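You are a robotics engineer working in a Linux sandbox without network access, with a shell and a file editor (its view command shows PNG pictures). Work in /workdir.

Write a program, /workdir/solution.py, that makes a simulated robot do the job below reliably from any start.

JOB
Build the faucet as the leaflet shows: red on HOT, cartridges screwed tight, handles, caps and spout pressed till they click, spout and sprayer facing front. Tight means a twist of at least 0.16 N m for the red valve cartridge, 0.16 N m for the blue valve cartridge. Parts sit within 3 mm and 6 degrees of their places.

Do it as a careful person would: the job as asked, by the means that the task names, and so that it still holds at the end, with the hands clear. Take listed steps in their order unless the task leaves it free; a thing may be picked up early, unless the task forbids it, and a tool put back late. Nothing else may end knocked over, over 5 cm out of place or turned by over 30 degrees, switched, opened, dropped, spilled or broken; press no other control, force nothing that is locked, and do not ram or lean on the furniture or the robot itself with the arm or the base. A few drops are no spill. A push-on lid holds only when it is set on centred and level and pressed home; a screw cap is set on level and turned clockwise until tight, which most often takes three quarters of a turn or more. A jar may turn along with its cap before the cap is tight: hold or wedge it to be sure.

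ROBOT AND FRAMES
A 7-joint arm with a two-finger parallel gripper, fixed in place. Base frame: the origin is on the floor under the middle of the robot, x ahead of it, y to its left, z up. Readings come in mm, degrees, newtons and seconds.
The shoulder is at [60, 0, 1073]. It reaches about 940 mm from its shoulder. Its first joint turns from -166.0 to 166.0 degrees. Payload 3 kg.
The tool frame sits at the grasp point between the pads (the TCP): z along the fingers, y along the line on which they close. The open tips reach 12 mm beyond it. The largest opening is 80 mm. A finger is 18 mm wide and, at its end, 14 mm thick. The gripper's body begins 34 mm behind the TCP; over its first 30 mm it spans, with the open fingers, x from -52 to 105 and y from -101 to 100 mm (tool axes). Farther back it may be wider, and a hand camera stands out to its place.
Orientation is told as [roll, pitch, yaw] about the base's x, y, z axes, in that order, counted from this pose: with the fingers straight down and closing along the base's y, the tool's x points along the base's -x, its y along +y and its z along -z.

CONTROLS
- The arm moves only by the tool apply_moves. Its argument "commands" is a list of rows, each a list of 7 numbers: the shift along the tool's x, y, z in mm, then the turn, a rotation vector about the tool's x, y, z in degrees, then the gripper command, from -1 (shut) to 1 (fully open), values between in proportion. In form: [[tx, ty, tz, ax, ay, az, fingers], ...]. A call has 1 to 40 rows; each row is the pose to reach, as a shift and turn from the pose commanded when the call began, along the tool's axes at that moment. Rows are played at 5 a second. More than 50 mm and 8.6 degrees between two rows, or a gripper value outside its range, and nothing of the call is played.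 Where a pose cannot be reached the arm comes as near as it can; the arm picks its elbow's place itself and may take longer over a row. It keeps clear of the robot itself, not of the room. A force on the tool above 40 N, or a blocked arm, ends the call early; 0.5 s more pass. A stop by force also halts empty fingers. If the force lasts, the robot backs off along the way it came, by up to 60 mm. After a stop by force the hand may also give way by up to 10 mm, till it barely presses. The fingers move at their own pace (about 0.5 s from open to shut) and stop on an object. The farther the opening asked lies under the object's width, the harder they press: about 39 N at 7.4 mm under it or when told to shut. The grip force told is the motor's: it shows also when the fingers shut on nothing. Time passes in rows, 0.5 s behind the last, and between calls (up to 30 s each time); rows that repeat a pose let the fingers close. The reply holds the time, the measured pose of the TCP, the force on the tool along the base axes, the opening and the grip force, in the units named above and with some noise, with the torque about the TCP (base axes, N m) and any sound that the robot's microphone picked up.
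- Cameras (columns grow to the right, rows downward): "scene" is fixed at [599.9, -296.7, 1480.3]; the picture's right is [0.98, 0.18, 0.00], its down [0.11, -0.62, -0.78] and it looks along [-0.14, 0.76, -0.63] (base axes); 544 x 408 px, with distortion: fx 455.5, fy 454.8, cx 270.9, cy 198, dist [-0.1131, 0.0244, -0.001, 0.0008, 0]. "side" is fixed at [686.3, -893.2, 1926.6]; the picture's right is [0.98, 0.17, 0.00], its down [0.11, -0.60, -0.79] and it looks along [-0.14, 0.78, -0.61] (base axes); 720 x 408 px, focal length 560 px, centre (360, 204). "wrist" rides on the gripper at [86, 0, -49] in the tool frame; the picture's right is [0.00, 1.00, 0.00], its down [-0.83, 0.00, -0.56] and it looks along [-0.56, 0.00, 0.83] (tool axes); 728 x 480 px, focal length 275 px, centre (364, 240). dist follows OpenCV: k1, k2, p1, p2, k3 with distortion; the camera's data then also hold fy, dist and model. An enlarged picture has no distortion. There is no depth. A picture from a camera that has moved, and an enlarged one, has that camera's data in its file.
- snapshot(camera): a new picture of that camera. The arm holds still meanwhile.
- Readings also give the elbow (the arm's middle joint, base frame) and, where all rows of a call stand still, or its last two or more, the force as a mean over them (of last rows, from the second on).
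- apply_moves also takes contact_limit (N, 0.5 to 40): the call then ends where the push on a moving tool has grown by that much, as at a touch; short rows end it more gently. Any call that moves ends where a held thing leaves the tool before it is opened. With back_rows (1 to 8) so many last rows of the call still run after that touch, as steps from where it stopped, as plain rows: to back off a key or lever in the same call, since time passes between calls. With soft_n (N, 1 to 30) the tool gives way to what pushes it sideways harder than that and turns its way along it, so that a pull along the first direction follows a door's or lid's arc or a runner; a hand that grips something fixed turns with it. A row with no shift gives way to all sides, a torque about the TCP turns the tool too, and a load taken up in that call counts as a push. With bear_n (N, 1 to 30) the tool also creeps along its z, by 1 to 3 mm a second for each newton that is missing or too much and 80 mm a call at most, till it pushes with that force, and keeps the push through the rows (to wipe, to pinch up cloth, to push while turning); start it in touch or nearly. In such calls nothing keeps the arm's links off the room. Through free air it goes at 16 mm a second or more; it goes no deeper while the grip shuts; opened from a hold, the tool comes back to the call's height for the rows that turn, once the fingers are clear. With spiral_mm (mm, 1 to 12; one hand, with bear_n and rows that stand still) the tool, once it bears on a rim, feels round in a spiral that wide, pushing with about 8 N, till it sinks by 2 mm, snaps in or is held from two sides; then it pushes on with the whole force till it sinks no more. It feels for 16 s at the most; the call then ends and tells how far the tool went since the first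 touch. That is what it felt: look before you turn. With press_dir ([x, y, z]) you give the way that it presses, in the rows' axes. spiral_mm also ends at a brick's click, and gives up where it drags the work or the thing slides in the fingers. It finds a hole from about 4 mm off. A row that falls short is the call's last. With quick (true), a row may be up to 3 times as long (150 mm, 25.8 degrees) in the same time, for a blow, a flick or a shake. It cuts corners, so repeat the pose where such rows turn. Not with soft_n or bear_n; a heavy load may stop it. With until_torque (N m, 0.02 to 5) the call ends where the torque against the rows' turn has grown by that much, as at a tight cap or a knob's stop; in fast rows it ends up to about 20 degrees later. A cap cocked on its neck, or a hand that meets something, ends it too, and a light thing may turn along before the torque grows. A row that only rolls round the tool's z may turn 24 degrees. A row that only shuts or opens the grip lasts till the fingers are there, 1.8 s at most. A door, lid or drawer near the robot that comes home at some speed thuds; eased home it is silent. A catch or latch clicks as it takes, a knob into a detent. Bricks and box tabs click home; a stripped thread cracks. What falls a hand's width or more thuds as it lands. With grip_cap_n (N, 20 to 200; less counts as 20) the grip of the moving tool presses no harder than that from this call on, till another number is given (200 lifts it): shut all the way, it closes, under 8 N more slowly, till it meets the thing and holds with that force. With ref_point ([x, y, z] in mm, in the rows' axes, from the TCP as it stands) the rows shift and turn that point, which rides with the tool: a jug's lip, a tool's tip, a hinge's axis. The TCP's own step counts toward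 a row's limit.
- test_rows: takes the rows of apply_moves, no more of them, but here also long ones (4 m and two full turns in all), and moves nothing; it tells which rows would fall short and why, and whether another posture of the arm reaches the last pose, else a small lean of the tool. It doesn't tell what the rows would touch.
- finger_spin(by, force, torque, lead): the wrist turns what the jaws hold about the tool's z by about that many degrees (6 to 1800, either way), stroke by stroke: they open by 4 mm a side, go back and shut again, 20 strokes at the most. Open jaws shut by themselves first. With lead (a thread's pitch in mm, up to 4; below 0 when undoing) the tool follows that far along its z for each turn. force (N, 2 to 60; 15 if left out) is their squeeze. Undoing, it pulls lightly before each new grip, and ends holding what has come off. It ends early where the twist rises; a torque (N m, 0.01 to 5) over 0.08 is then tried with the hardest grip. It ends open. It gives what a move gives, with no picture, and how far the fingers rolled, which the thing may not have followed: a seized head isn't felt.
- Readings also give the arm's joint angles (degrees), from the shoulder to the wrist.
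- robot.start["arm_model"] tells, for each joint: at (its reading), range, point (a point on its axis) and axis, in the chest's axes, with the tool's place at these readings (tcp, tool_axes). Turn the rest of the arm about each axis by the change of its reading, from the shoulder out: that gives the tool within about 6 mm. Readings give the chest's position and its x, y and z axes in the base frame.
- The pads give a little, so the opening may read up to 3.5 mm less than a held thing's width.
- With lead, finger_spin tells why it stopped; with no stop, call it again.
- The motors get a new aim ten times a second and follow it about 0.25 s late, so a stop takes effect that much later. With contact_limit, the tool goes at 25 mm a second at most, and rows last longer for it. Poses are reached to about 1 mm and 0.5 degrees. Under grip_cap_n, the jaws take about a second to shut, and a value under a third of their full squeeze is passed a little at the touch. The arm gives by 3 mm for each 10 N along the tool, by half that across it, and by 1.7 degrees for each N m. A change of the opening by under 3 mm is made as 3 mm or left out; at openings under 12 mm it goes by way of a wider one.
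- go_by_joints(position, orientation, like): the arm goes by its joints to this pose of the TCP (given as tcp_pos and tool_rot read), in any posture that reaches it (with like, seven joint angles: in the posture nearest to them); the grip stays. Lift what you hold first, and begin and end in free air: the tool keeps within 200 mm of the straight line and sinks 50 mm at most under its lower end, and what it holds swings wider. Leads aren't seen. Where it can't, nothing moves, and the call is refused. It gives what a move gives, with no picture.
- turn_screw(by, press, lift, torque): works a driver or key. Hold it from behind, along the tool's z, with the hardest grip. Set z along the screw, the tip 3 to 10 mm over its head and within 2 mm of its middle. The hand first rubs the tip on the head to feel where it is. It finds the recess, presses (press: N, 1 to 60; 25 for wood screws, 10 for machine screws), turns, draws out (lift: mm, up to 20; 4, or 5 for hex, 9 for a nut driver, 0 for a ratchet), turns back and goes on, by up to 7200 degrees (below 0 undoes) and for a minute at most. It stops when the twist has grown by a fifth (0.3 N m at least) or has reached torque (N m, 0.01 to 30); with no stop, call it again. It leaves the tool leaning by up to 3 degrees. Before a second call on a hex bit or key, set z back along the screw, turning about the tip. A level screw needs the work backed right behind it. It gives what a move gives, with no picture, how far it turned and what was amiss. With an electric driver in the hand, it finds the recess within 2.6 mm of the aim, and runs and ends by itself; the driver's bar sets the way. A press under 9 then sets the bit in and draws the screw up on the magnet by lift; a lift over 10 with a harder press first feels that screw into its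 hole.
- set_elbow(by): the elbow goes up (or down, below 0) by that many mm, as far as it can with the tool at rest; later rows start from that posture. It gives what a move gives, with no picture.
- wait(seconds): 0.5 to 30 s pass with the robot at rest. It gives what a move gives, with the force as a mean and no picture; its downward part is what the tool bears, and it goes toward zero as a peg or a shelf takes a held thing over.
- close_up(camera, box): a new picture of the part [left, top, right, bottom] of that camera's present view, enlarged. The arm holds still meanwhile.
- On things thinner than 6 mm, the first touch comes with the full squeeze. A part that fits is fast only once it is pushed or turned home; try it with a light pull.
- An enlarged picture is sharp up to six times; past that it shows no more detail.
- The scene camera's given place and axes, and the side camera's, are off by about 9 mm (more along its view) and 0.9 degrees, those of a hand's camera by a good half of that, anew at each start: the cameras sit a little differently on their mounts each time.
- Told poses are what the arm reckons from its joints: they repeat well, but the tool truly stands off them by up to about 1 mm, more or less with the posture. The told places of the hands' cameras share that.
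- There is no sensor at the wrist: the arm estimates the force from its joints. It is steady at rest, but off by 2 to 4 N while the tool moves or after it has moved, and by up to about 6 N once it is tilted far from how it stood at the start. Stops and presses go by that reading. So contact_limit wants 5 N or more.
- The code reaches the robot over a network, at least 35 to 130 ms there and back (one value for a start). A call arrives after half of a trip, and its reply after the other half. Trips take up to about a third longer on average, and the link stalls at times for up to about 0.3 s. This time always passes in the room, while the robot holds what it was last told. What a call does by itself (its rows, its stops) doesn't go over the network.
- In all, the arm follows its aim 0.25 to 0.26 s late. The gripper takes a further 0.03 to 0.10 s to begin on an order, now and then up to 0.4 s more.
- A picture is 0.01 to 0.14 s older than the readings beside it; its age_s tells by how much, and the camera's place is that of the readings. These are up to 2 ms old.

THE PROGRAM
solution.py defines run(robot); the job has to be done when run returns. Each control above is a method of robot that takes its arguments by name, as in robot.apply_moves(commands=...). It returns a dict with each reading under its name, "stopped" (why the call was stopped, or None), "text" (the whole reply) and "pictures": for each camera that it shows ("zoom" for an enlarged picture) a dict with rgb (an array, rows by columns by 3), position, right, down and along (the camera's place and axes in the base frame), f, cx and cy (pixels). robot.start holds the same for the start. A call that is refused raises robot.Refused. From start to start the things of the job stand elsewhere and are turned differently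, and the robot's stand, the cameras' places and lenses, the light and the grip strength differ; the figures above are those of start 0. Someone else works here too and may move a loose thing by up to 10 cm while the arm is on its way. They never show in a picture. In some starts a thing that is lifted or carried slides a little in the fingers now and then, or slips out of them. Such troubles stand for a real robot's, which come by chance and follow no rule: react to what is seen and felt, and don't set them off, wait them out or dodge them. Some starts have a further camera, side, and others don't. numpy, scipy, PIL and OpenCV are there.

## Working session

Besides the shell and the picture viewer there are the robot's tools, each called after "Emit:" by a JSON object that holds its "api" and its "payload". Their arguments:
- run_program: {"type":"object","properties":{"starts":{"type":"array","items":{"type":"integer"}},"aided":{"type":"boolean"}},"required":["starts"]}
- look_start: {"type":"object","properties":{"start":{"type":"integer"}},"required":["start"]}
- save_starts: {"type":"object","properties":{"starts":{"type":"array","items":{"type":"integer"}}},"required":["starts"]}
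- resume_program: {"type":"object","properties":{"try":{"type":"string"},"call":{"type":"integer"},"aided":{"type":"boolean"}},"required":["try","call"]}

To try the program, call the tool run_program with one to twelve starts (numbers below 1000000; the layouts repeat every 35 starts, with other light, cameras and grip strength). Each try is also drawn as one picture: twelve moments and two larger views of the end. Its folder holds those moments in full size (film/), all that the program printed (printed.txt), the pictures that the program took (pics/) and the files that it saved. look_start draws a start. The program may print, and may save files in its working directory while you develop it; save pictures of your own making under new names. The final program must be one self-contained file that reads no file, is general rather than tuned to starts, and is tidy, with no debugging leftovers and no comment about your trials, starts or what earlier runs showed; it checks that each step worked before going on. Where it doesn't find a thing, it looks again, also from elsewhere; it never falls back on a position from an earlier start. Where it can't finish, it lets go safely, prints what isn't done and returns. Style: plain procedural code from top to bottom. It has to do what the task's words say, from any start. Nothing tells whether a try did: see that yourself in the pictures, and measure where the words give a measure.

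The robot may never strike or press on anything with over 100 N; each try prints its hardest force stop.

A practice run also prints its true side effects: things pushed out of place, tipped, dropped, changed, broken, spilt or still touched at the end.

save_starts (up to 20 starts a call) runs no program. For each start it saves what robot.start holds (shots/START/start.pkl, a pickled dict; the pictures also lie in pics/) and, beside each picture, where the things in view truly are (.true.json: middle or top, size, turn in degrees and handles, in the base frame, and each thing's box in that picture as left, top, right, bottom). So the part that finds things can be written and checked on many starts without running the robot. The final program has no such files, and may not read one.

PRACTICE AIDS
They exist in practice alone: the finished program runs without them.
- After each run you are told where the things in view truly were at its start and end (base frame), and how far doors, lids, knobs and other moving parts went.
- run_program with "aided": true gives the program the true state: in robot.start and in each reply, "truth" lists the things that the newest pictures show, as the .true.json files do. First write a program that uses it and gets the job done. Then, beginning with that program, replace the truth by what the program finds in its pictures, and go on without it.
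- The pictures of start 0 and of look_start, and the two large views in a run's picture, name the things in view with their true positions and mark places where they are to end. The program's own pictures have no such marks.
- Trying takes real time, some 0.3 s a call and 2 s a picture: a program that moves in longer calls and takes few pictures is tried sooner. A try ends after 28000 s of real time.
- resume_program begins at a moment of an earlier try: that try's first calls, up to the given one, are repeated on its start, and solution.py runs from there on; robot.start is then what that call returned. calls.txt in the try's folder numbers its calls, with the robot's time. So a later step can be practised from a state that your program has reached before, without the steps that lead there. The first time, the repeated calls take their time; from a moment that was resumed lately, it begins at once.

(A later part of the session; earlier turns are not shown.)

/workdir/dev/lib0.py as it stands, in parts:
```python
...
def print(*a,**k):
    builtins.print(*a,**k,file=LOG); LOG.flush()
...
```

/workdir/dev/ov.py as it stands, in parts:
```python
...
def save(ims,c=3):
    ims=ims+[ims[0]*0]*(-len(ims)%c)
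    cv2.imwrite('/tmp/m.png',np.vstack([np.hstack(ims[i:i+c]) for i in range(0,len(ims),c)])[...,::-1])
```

View /tmp/before.png

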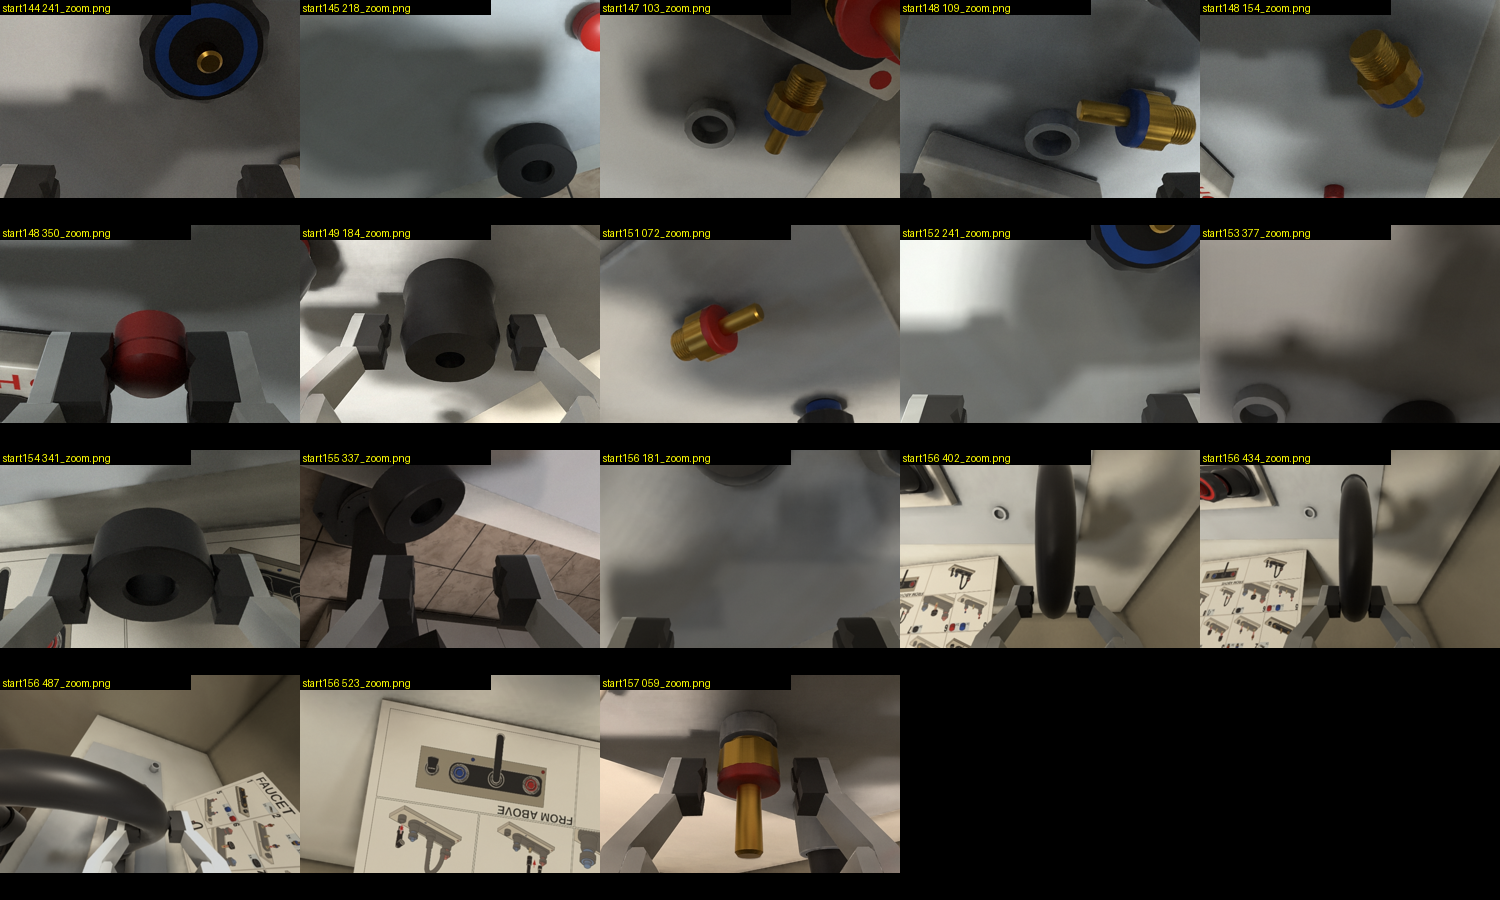

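View /tmp/ends051.png

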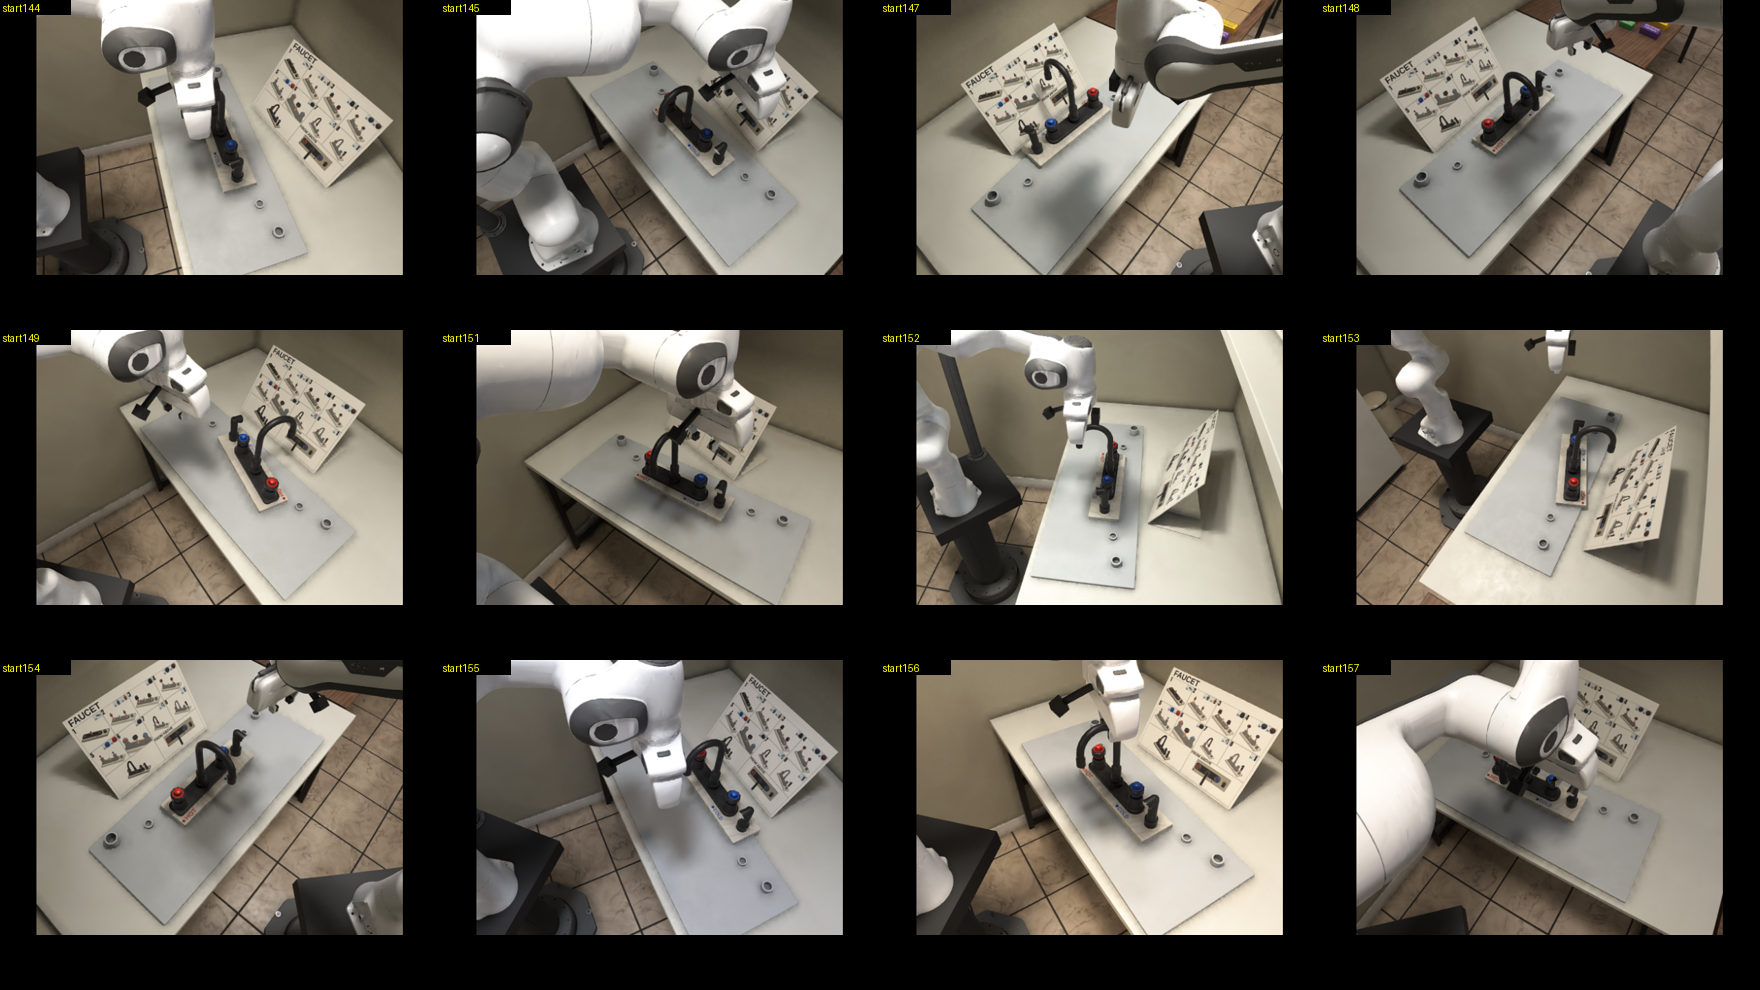

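```bash
cd /workdir && cat /tmp/sheet.py; python3 /tmp/sheet.py runs/051_start156 /tmp/a156.png 352-372 385-401 430-446 470-482; sed -n '355,400p;428,446p' runs/051_start156/calls.txt | awk '{printf "%s:%s:%s ", $1,$2,substr($4,1,5)}'
```

```text
import sys,glob,os
from PIL import Image, ImageDraw
def sheet(files,out,w=360,cols=4):
    ims=[]
    for f,l in files:
        im=Image.open(f).convert('RGB'); im.thumbnail((w,w*2//3)); d=ImageDraw.Draw(im); d.rectangle((0,0,150,14),fill='black'); d.text((3,2),l,fill='yellow'); ims.append(im)
    rows=(len(ims)+cols-1)//cols
    S=Image.new('RGB',(w*cols,w*2//3*rows))
    for i,im in enumerate(ims): S.paste(im,(i%cols*w,i//cols*(w*2//3)))
    S.save(out)
run='runs/'+sys.argv[1]; spans=[tuple(map(int,a.split('-'))) for a in sys.argv[3:]]
calls=[l.split() for l in open(run+'/calls.txt')]
pics=[f for f in sorted(glob.glob(run+'/pics/*.png')) if not os.path.basename(f).startswith('000')]
looks=[c for c in calls if c[3] in('snapshot','close_up')]
sheet([(f,'call %s %s'%(c[0],os.path.basename(f)[:3])) for f,c in zip(pics,looks) if any(a<=int(c[0])<=b for a,b in spans)],sys.argv[2])
355:743.3:apply 356:743.4:close 357:746.3:apply 358:750.5:apply 359:750.8:close 360:751.9:apply 361:754.1:apply 362:754.3:close 363:755.6:apply 364:757.1:apply 365:758.4:apply 366:760.2:apply 367:761.6:apply 368:767.3:apply 369:768.4:set_e 370:768.5:snaps 371:771.4:apply 372:771.5:snaps 373:774.2:apply 374:774.3:snaps 375:776.4:apply 376:776.5:snaps 377:779.2:apply 378:779.3:snaps 379:781.8:apply 380:781.9:snaps 381:789.0:apply 382:789.1:close 383:792.8:apply 384:792.9:close 385:795.8:apply 386:800.2:apply 387:800.4:close 388:801.5:apply 389:803.8:apply 390:803.9:close 391:805.2:apply 392:807.2:apply 393:807.4:close 394:810.0:apply 395:811.3:apply 396:812.7:apply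 397:817.2:apply 398:818.4:set_e 399:818.5:snaps 400:821.0:apply 428:912.0:apply 429:912.1:close 430:916.1:apply 431:916.3:close 432:934.9:apply 433:938.5:apply 434:938.7:close 435:939.8:apply 436:942.0:apply 437:942.2:close 438:943.5:apply 439:945.5:apply 440:945.6:close 441:953.7:apply 442:955.0:apply 443:955.1:close 444:955.2:snaps 445:960.2:apply 446:960.3:snaps Traceback (most recent call last):
  File "/tmp/sheet.py", line 12, in <module>
    calls=[l.split() for l in open(run+'/calls.txt')]
                              ~~~~^^^^^^^^^^^^^^^^^^
FileNotFoundError: [Errno 2] No such file or directory: 'runs/runs/051_start156/calls.txt'
```

View /tmp/a156.png

```text
The path /tmp/a156.png does not exist. Please provide a valid path.
```

```bash
cd /workdir && python3 /tmp/sheet.py 051_start156 /tmp/a156.png 352-374 382-401 428-448 456-480
```

```text
(no output)
```

View /tmp/a156.png

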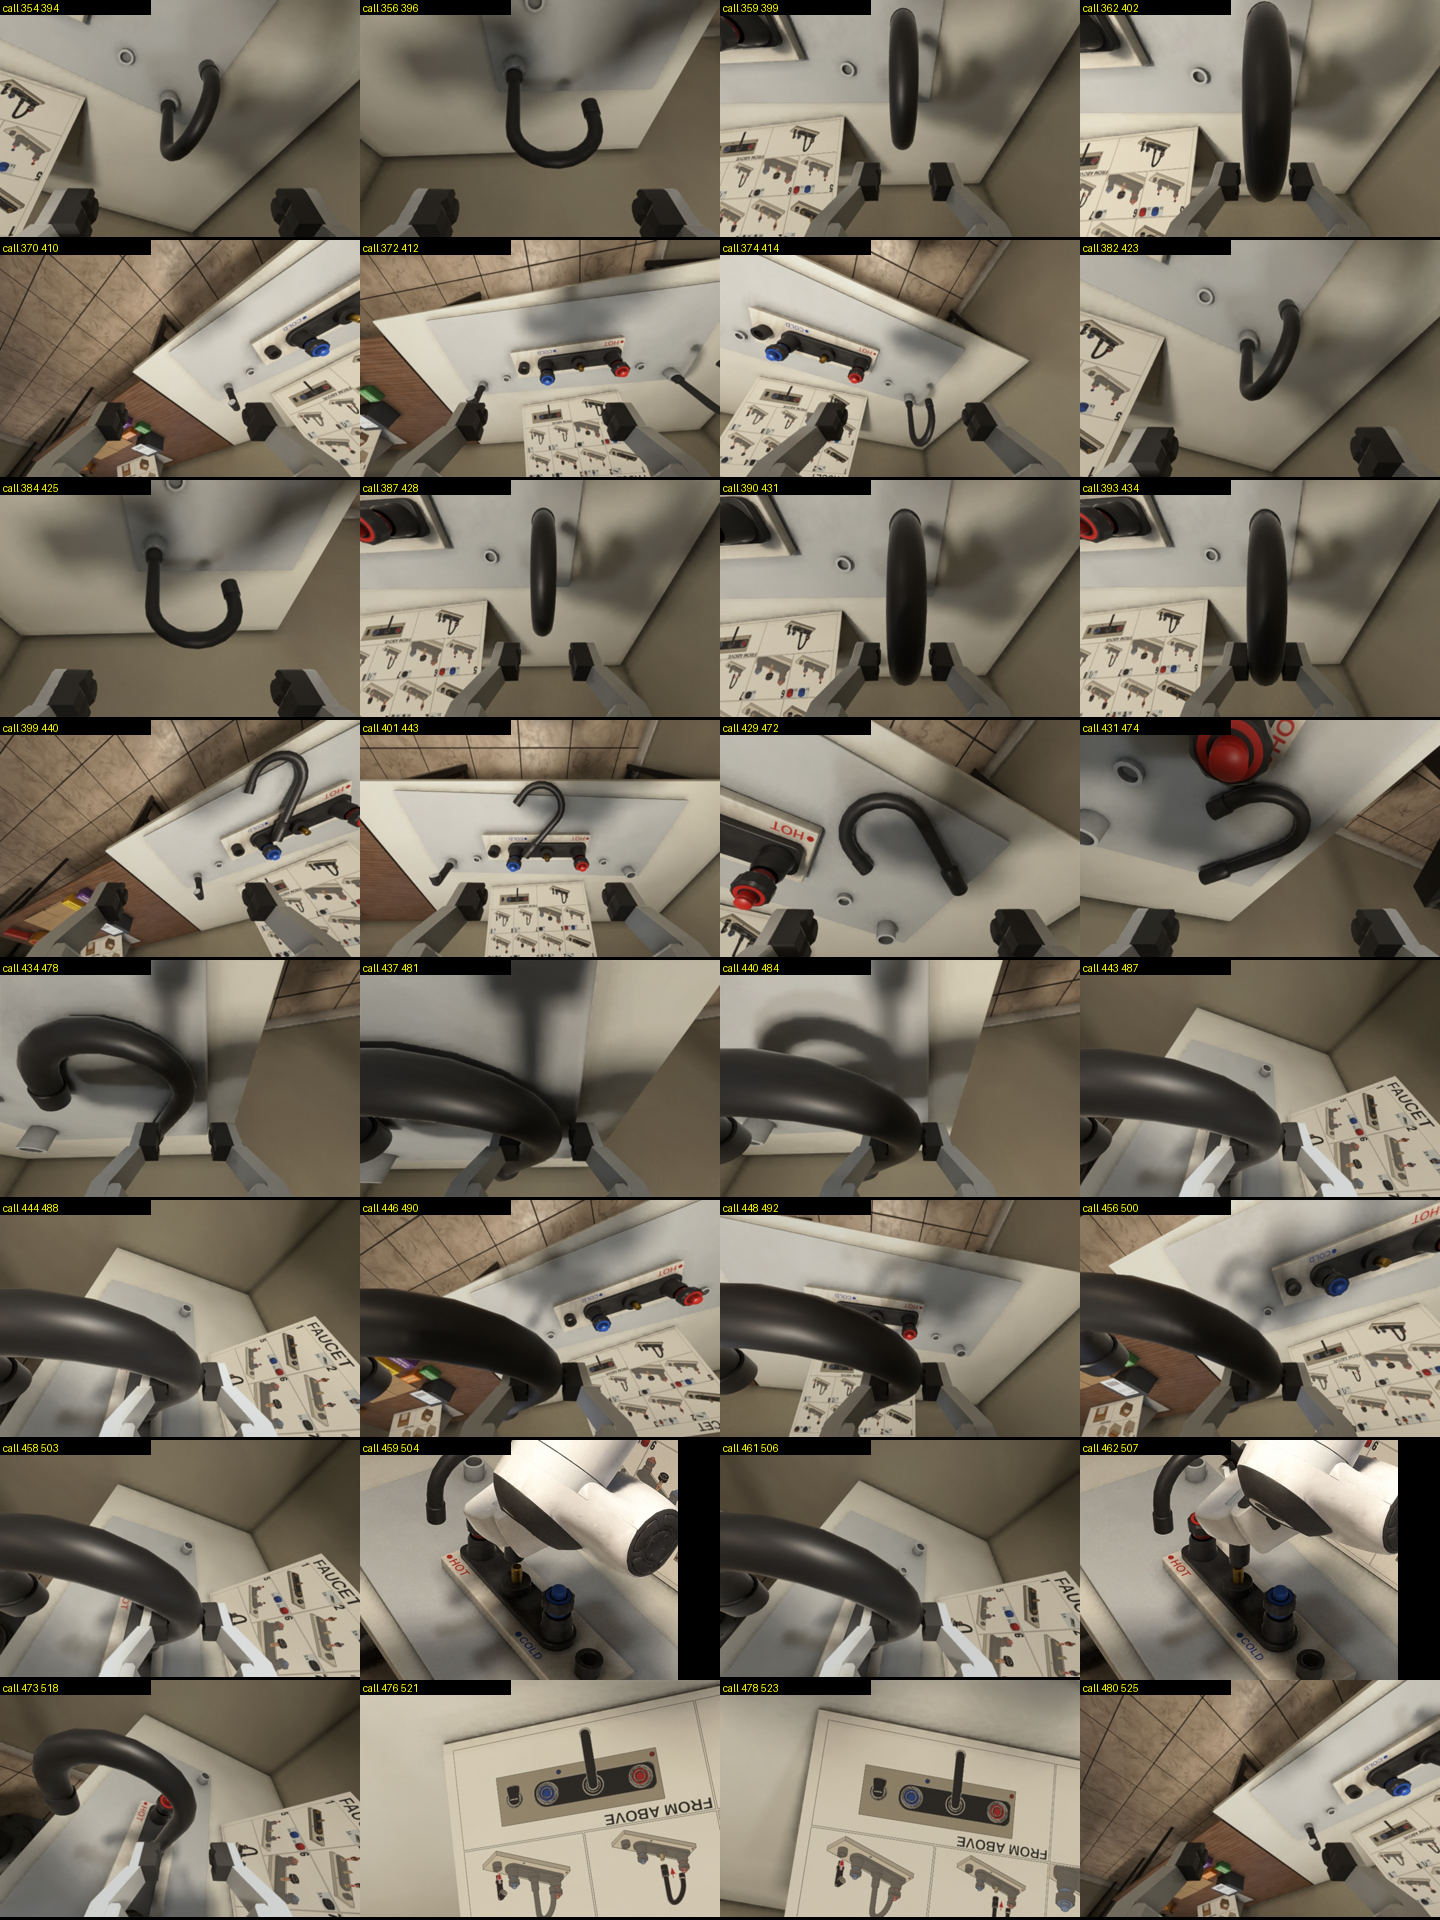

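```bash
cd /workdir && python3 - <<'E'
import sys,glob,os
from PIL import Image, ImageDraw
rows=[]
for s,a,b in ((148,87,94),(148,311,319),(149,155,165),(154,304,312),(155,301,311),(157,46,56)):
    run=f'runs/051_start{s}'
    calls=[l.split() for l in open(run+'/calls.txt')]
    pics=[f for f in sorted(glob.glob(run+'/pics/*.png')) if not os.path.basename(f).startswith('000')]
    looks=[c for c in calls if c[3] in('snapshot','close_up')]
    i=[int(c[0]) for c in looks].index(a)
    sel=[i-1,i,i+2,i+7,i+8]
    rows.append([(pics[k],f'{s} call {looks[k][0]}') for k in sel])
    print(s,' '.join(f"{c[0]}:{c[1]}:{c[3][:5]}" for c in calls[a-4:b]))
S=Image.new('RGB',(5*340,6*226))
for r,row in enumerate(rows):
    for c,(f,l) in enumerate(row):
        im=Image.open(f).convert('RGB'); im.thumbnail((340,226)); d=ImageDraw.Draw(im); d.rectangle((0,0,90,14),fill='black'); d.text((3,2),l,fill='yellow'); S.paste(im,(c*340,r*226))
S.save('/tmp/b.png')
E
```

```text
148 84:244.3:apply 85:250.7:apply 86:252.7:apply 87:252.8:close 88:254.0:apply 89:255.8:apply 90:257.8:apply 91:259.6:apply 92:261.4:apply 93:266.6:apply 94:266.7:snaps
148 308:745.7:close 309:747.0:apply 310:749.0:apply 311:749.1:close 312:750.8:apply 313:752.0:apply 314:753.8:apply 315:755.6:apply 316:757.0:apply 317:761.1:apply 318:762.3:set_e 319:762.6:snaps
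149 152:408.6:close 153:409.6:apply 154:411.8:apply 155:411.8:close 156:413.0:apply 157:414.5:apply 158:415.6:apply 159:417.4:apply 160:419.2:apply 161:420.9:apply 162:422.7:apply 163:424.1:apply 164:428.7:apply 165:428.7:snaps
154 301:648.2:close 302:649.5:apply 303:651.5:apply 304:651.5:close 305:653.4:apply 306:654.8:apply 307:656.6:apply 308:658.4:apply 309:660.2:apply 310:661.6:apply 311:665.0:apply 312:665.1:snaps
155 298:637.0:close 299:638.7:apply 300:640.6:apply 301:640.7:close 302:641.5:apply 303:642.6:apply 304:644.4:apply 305:646.1:apply 306:647.9:apply 307:649.7:apply 308:651.0:apply 309:656.2:apply 310:659.4:apply 311:659.5:snaps
157 43:85.2:close 44:86.2:apply 45:88.4:apply 46:88.5:close 47:89.8:apply 48:91.6:apply 49:92.8:apply 50:94.7:apply 51:96.5:apply 52:98.3:apply 53:100.1:apply 54:101.5:apply 55:105.5:apply 56:105.6:snaps
```

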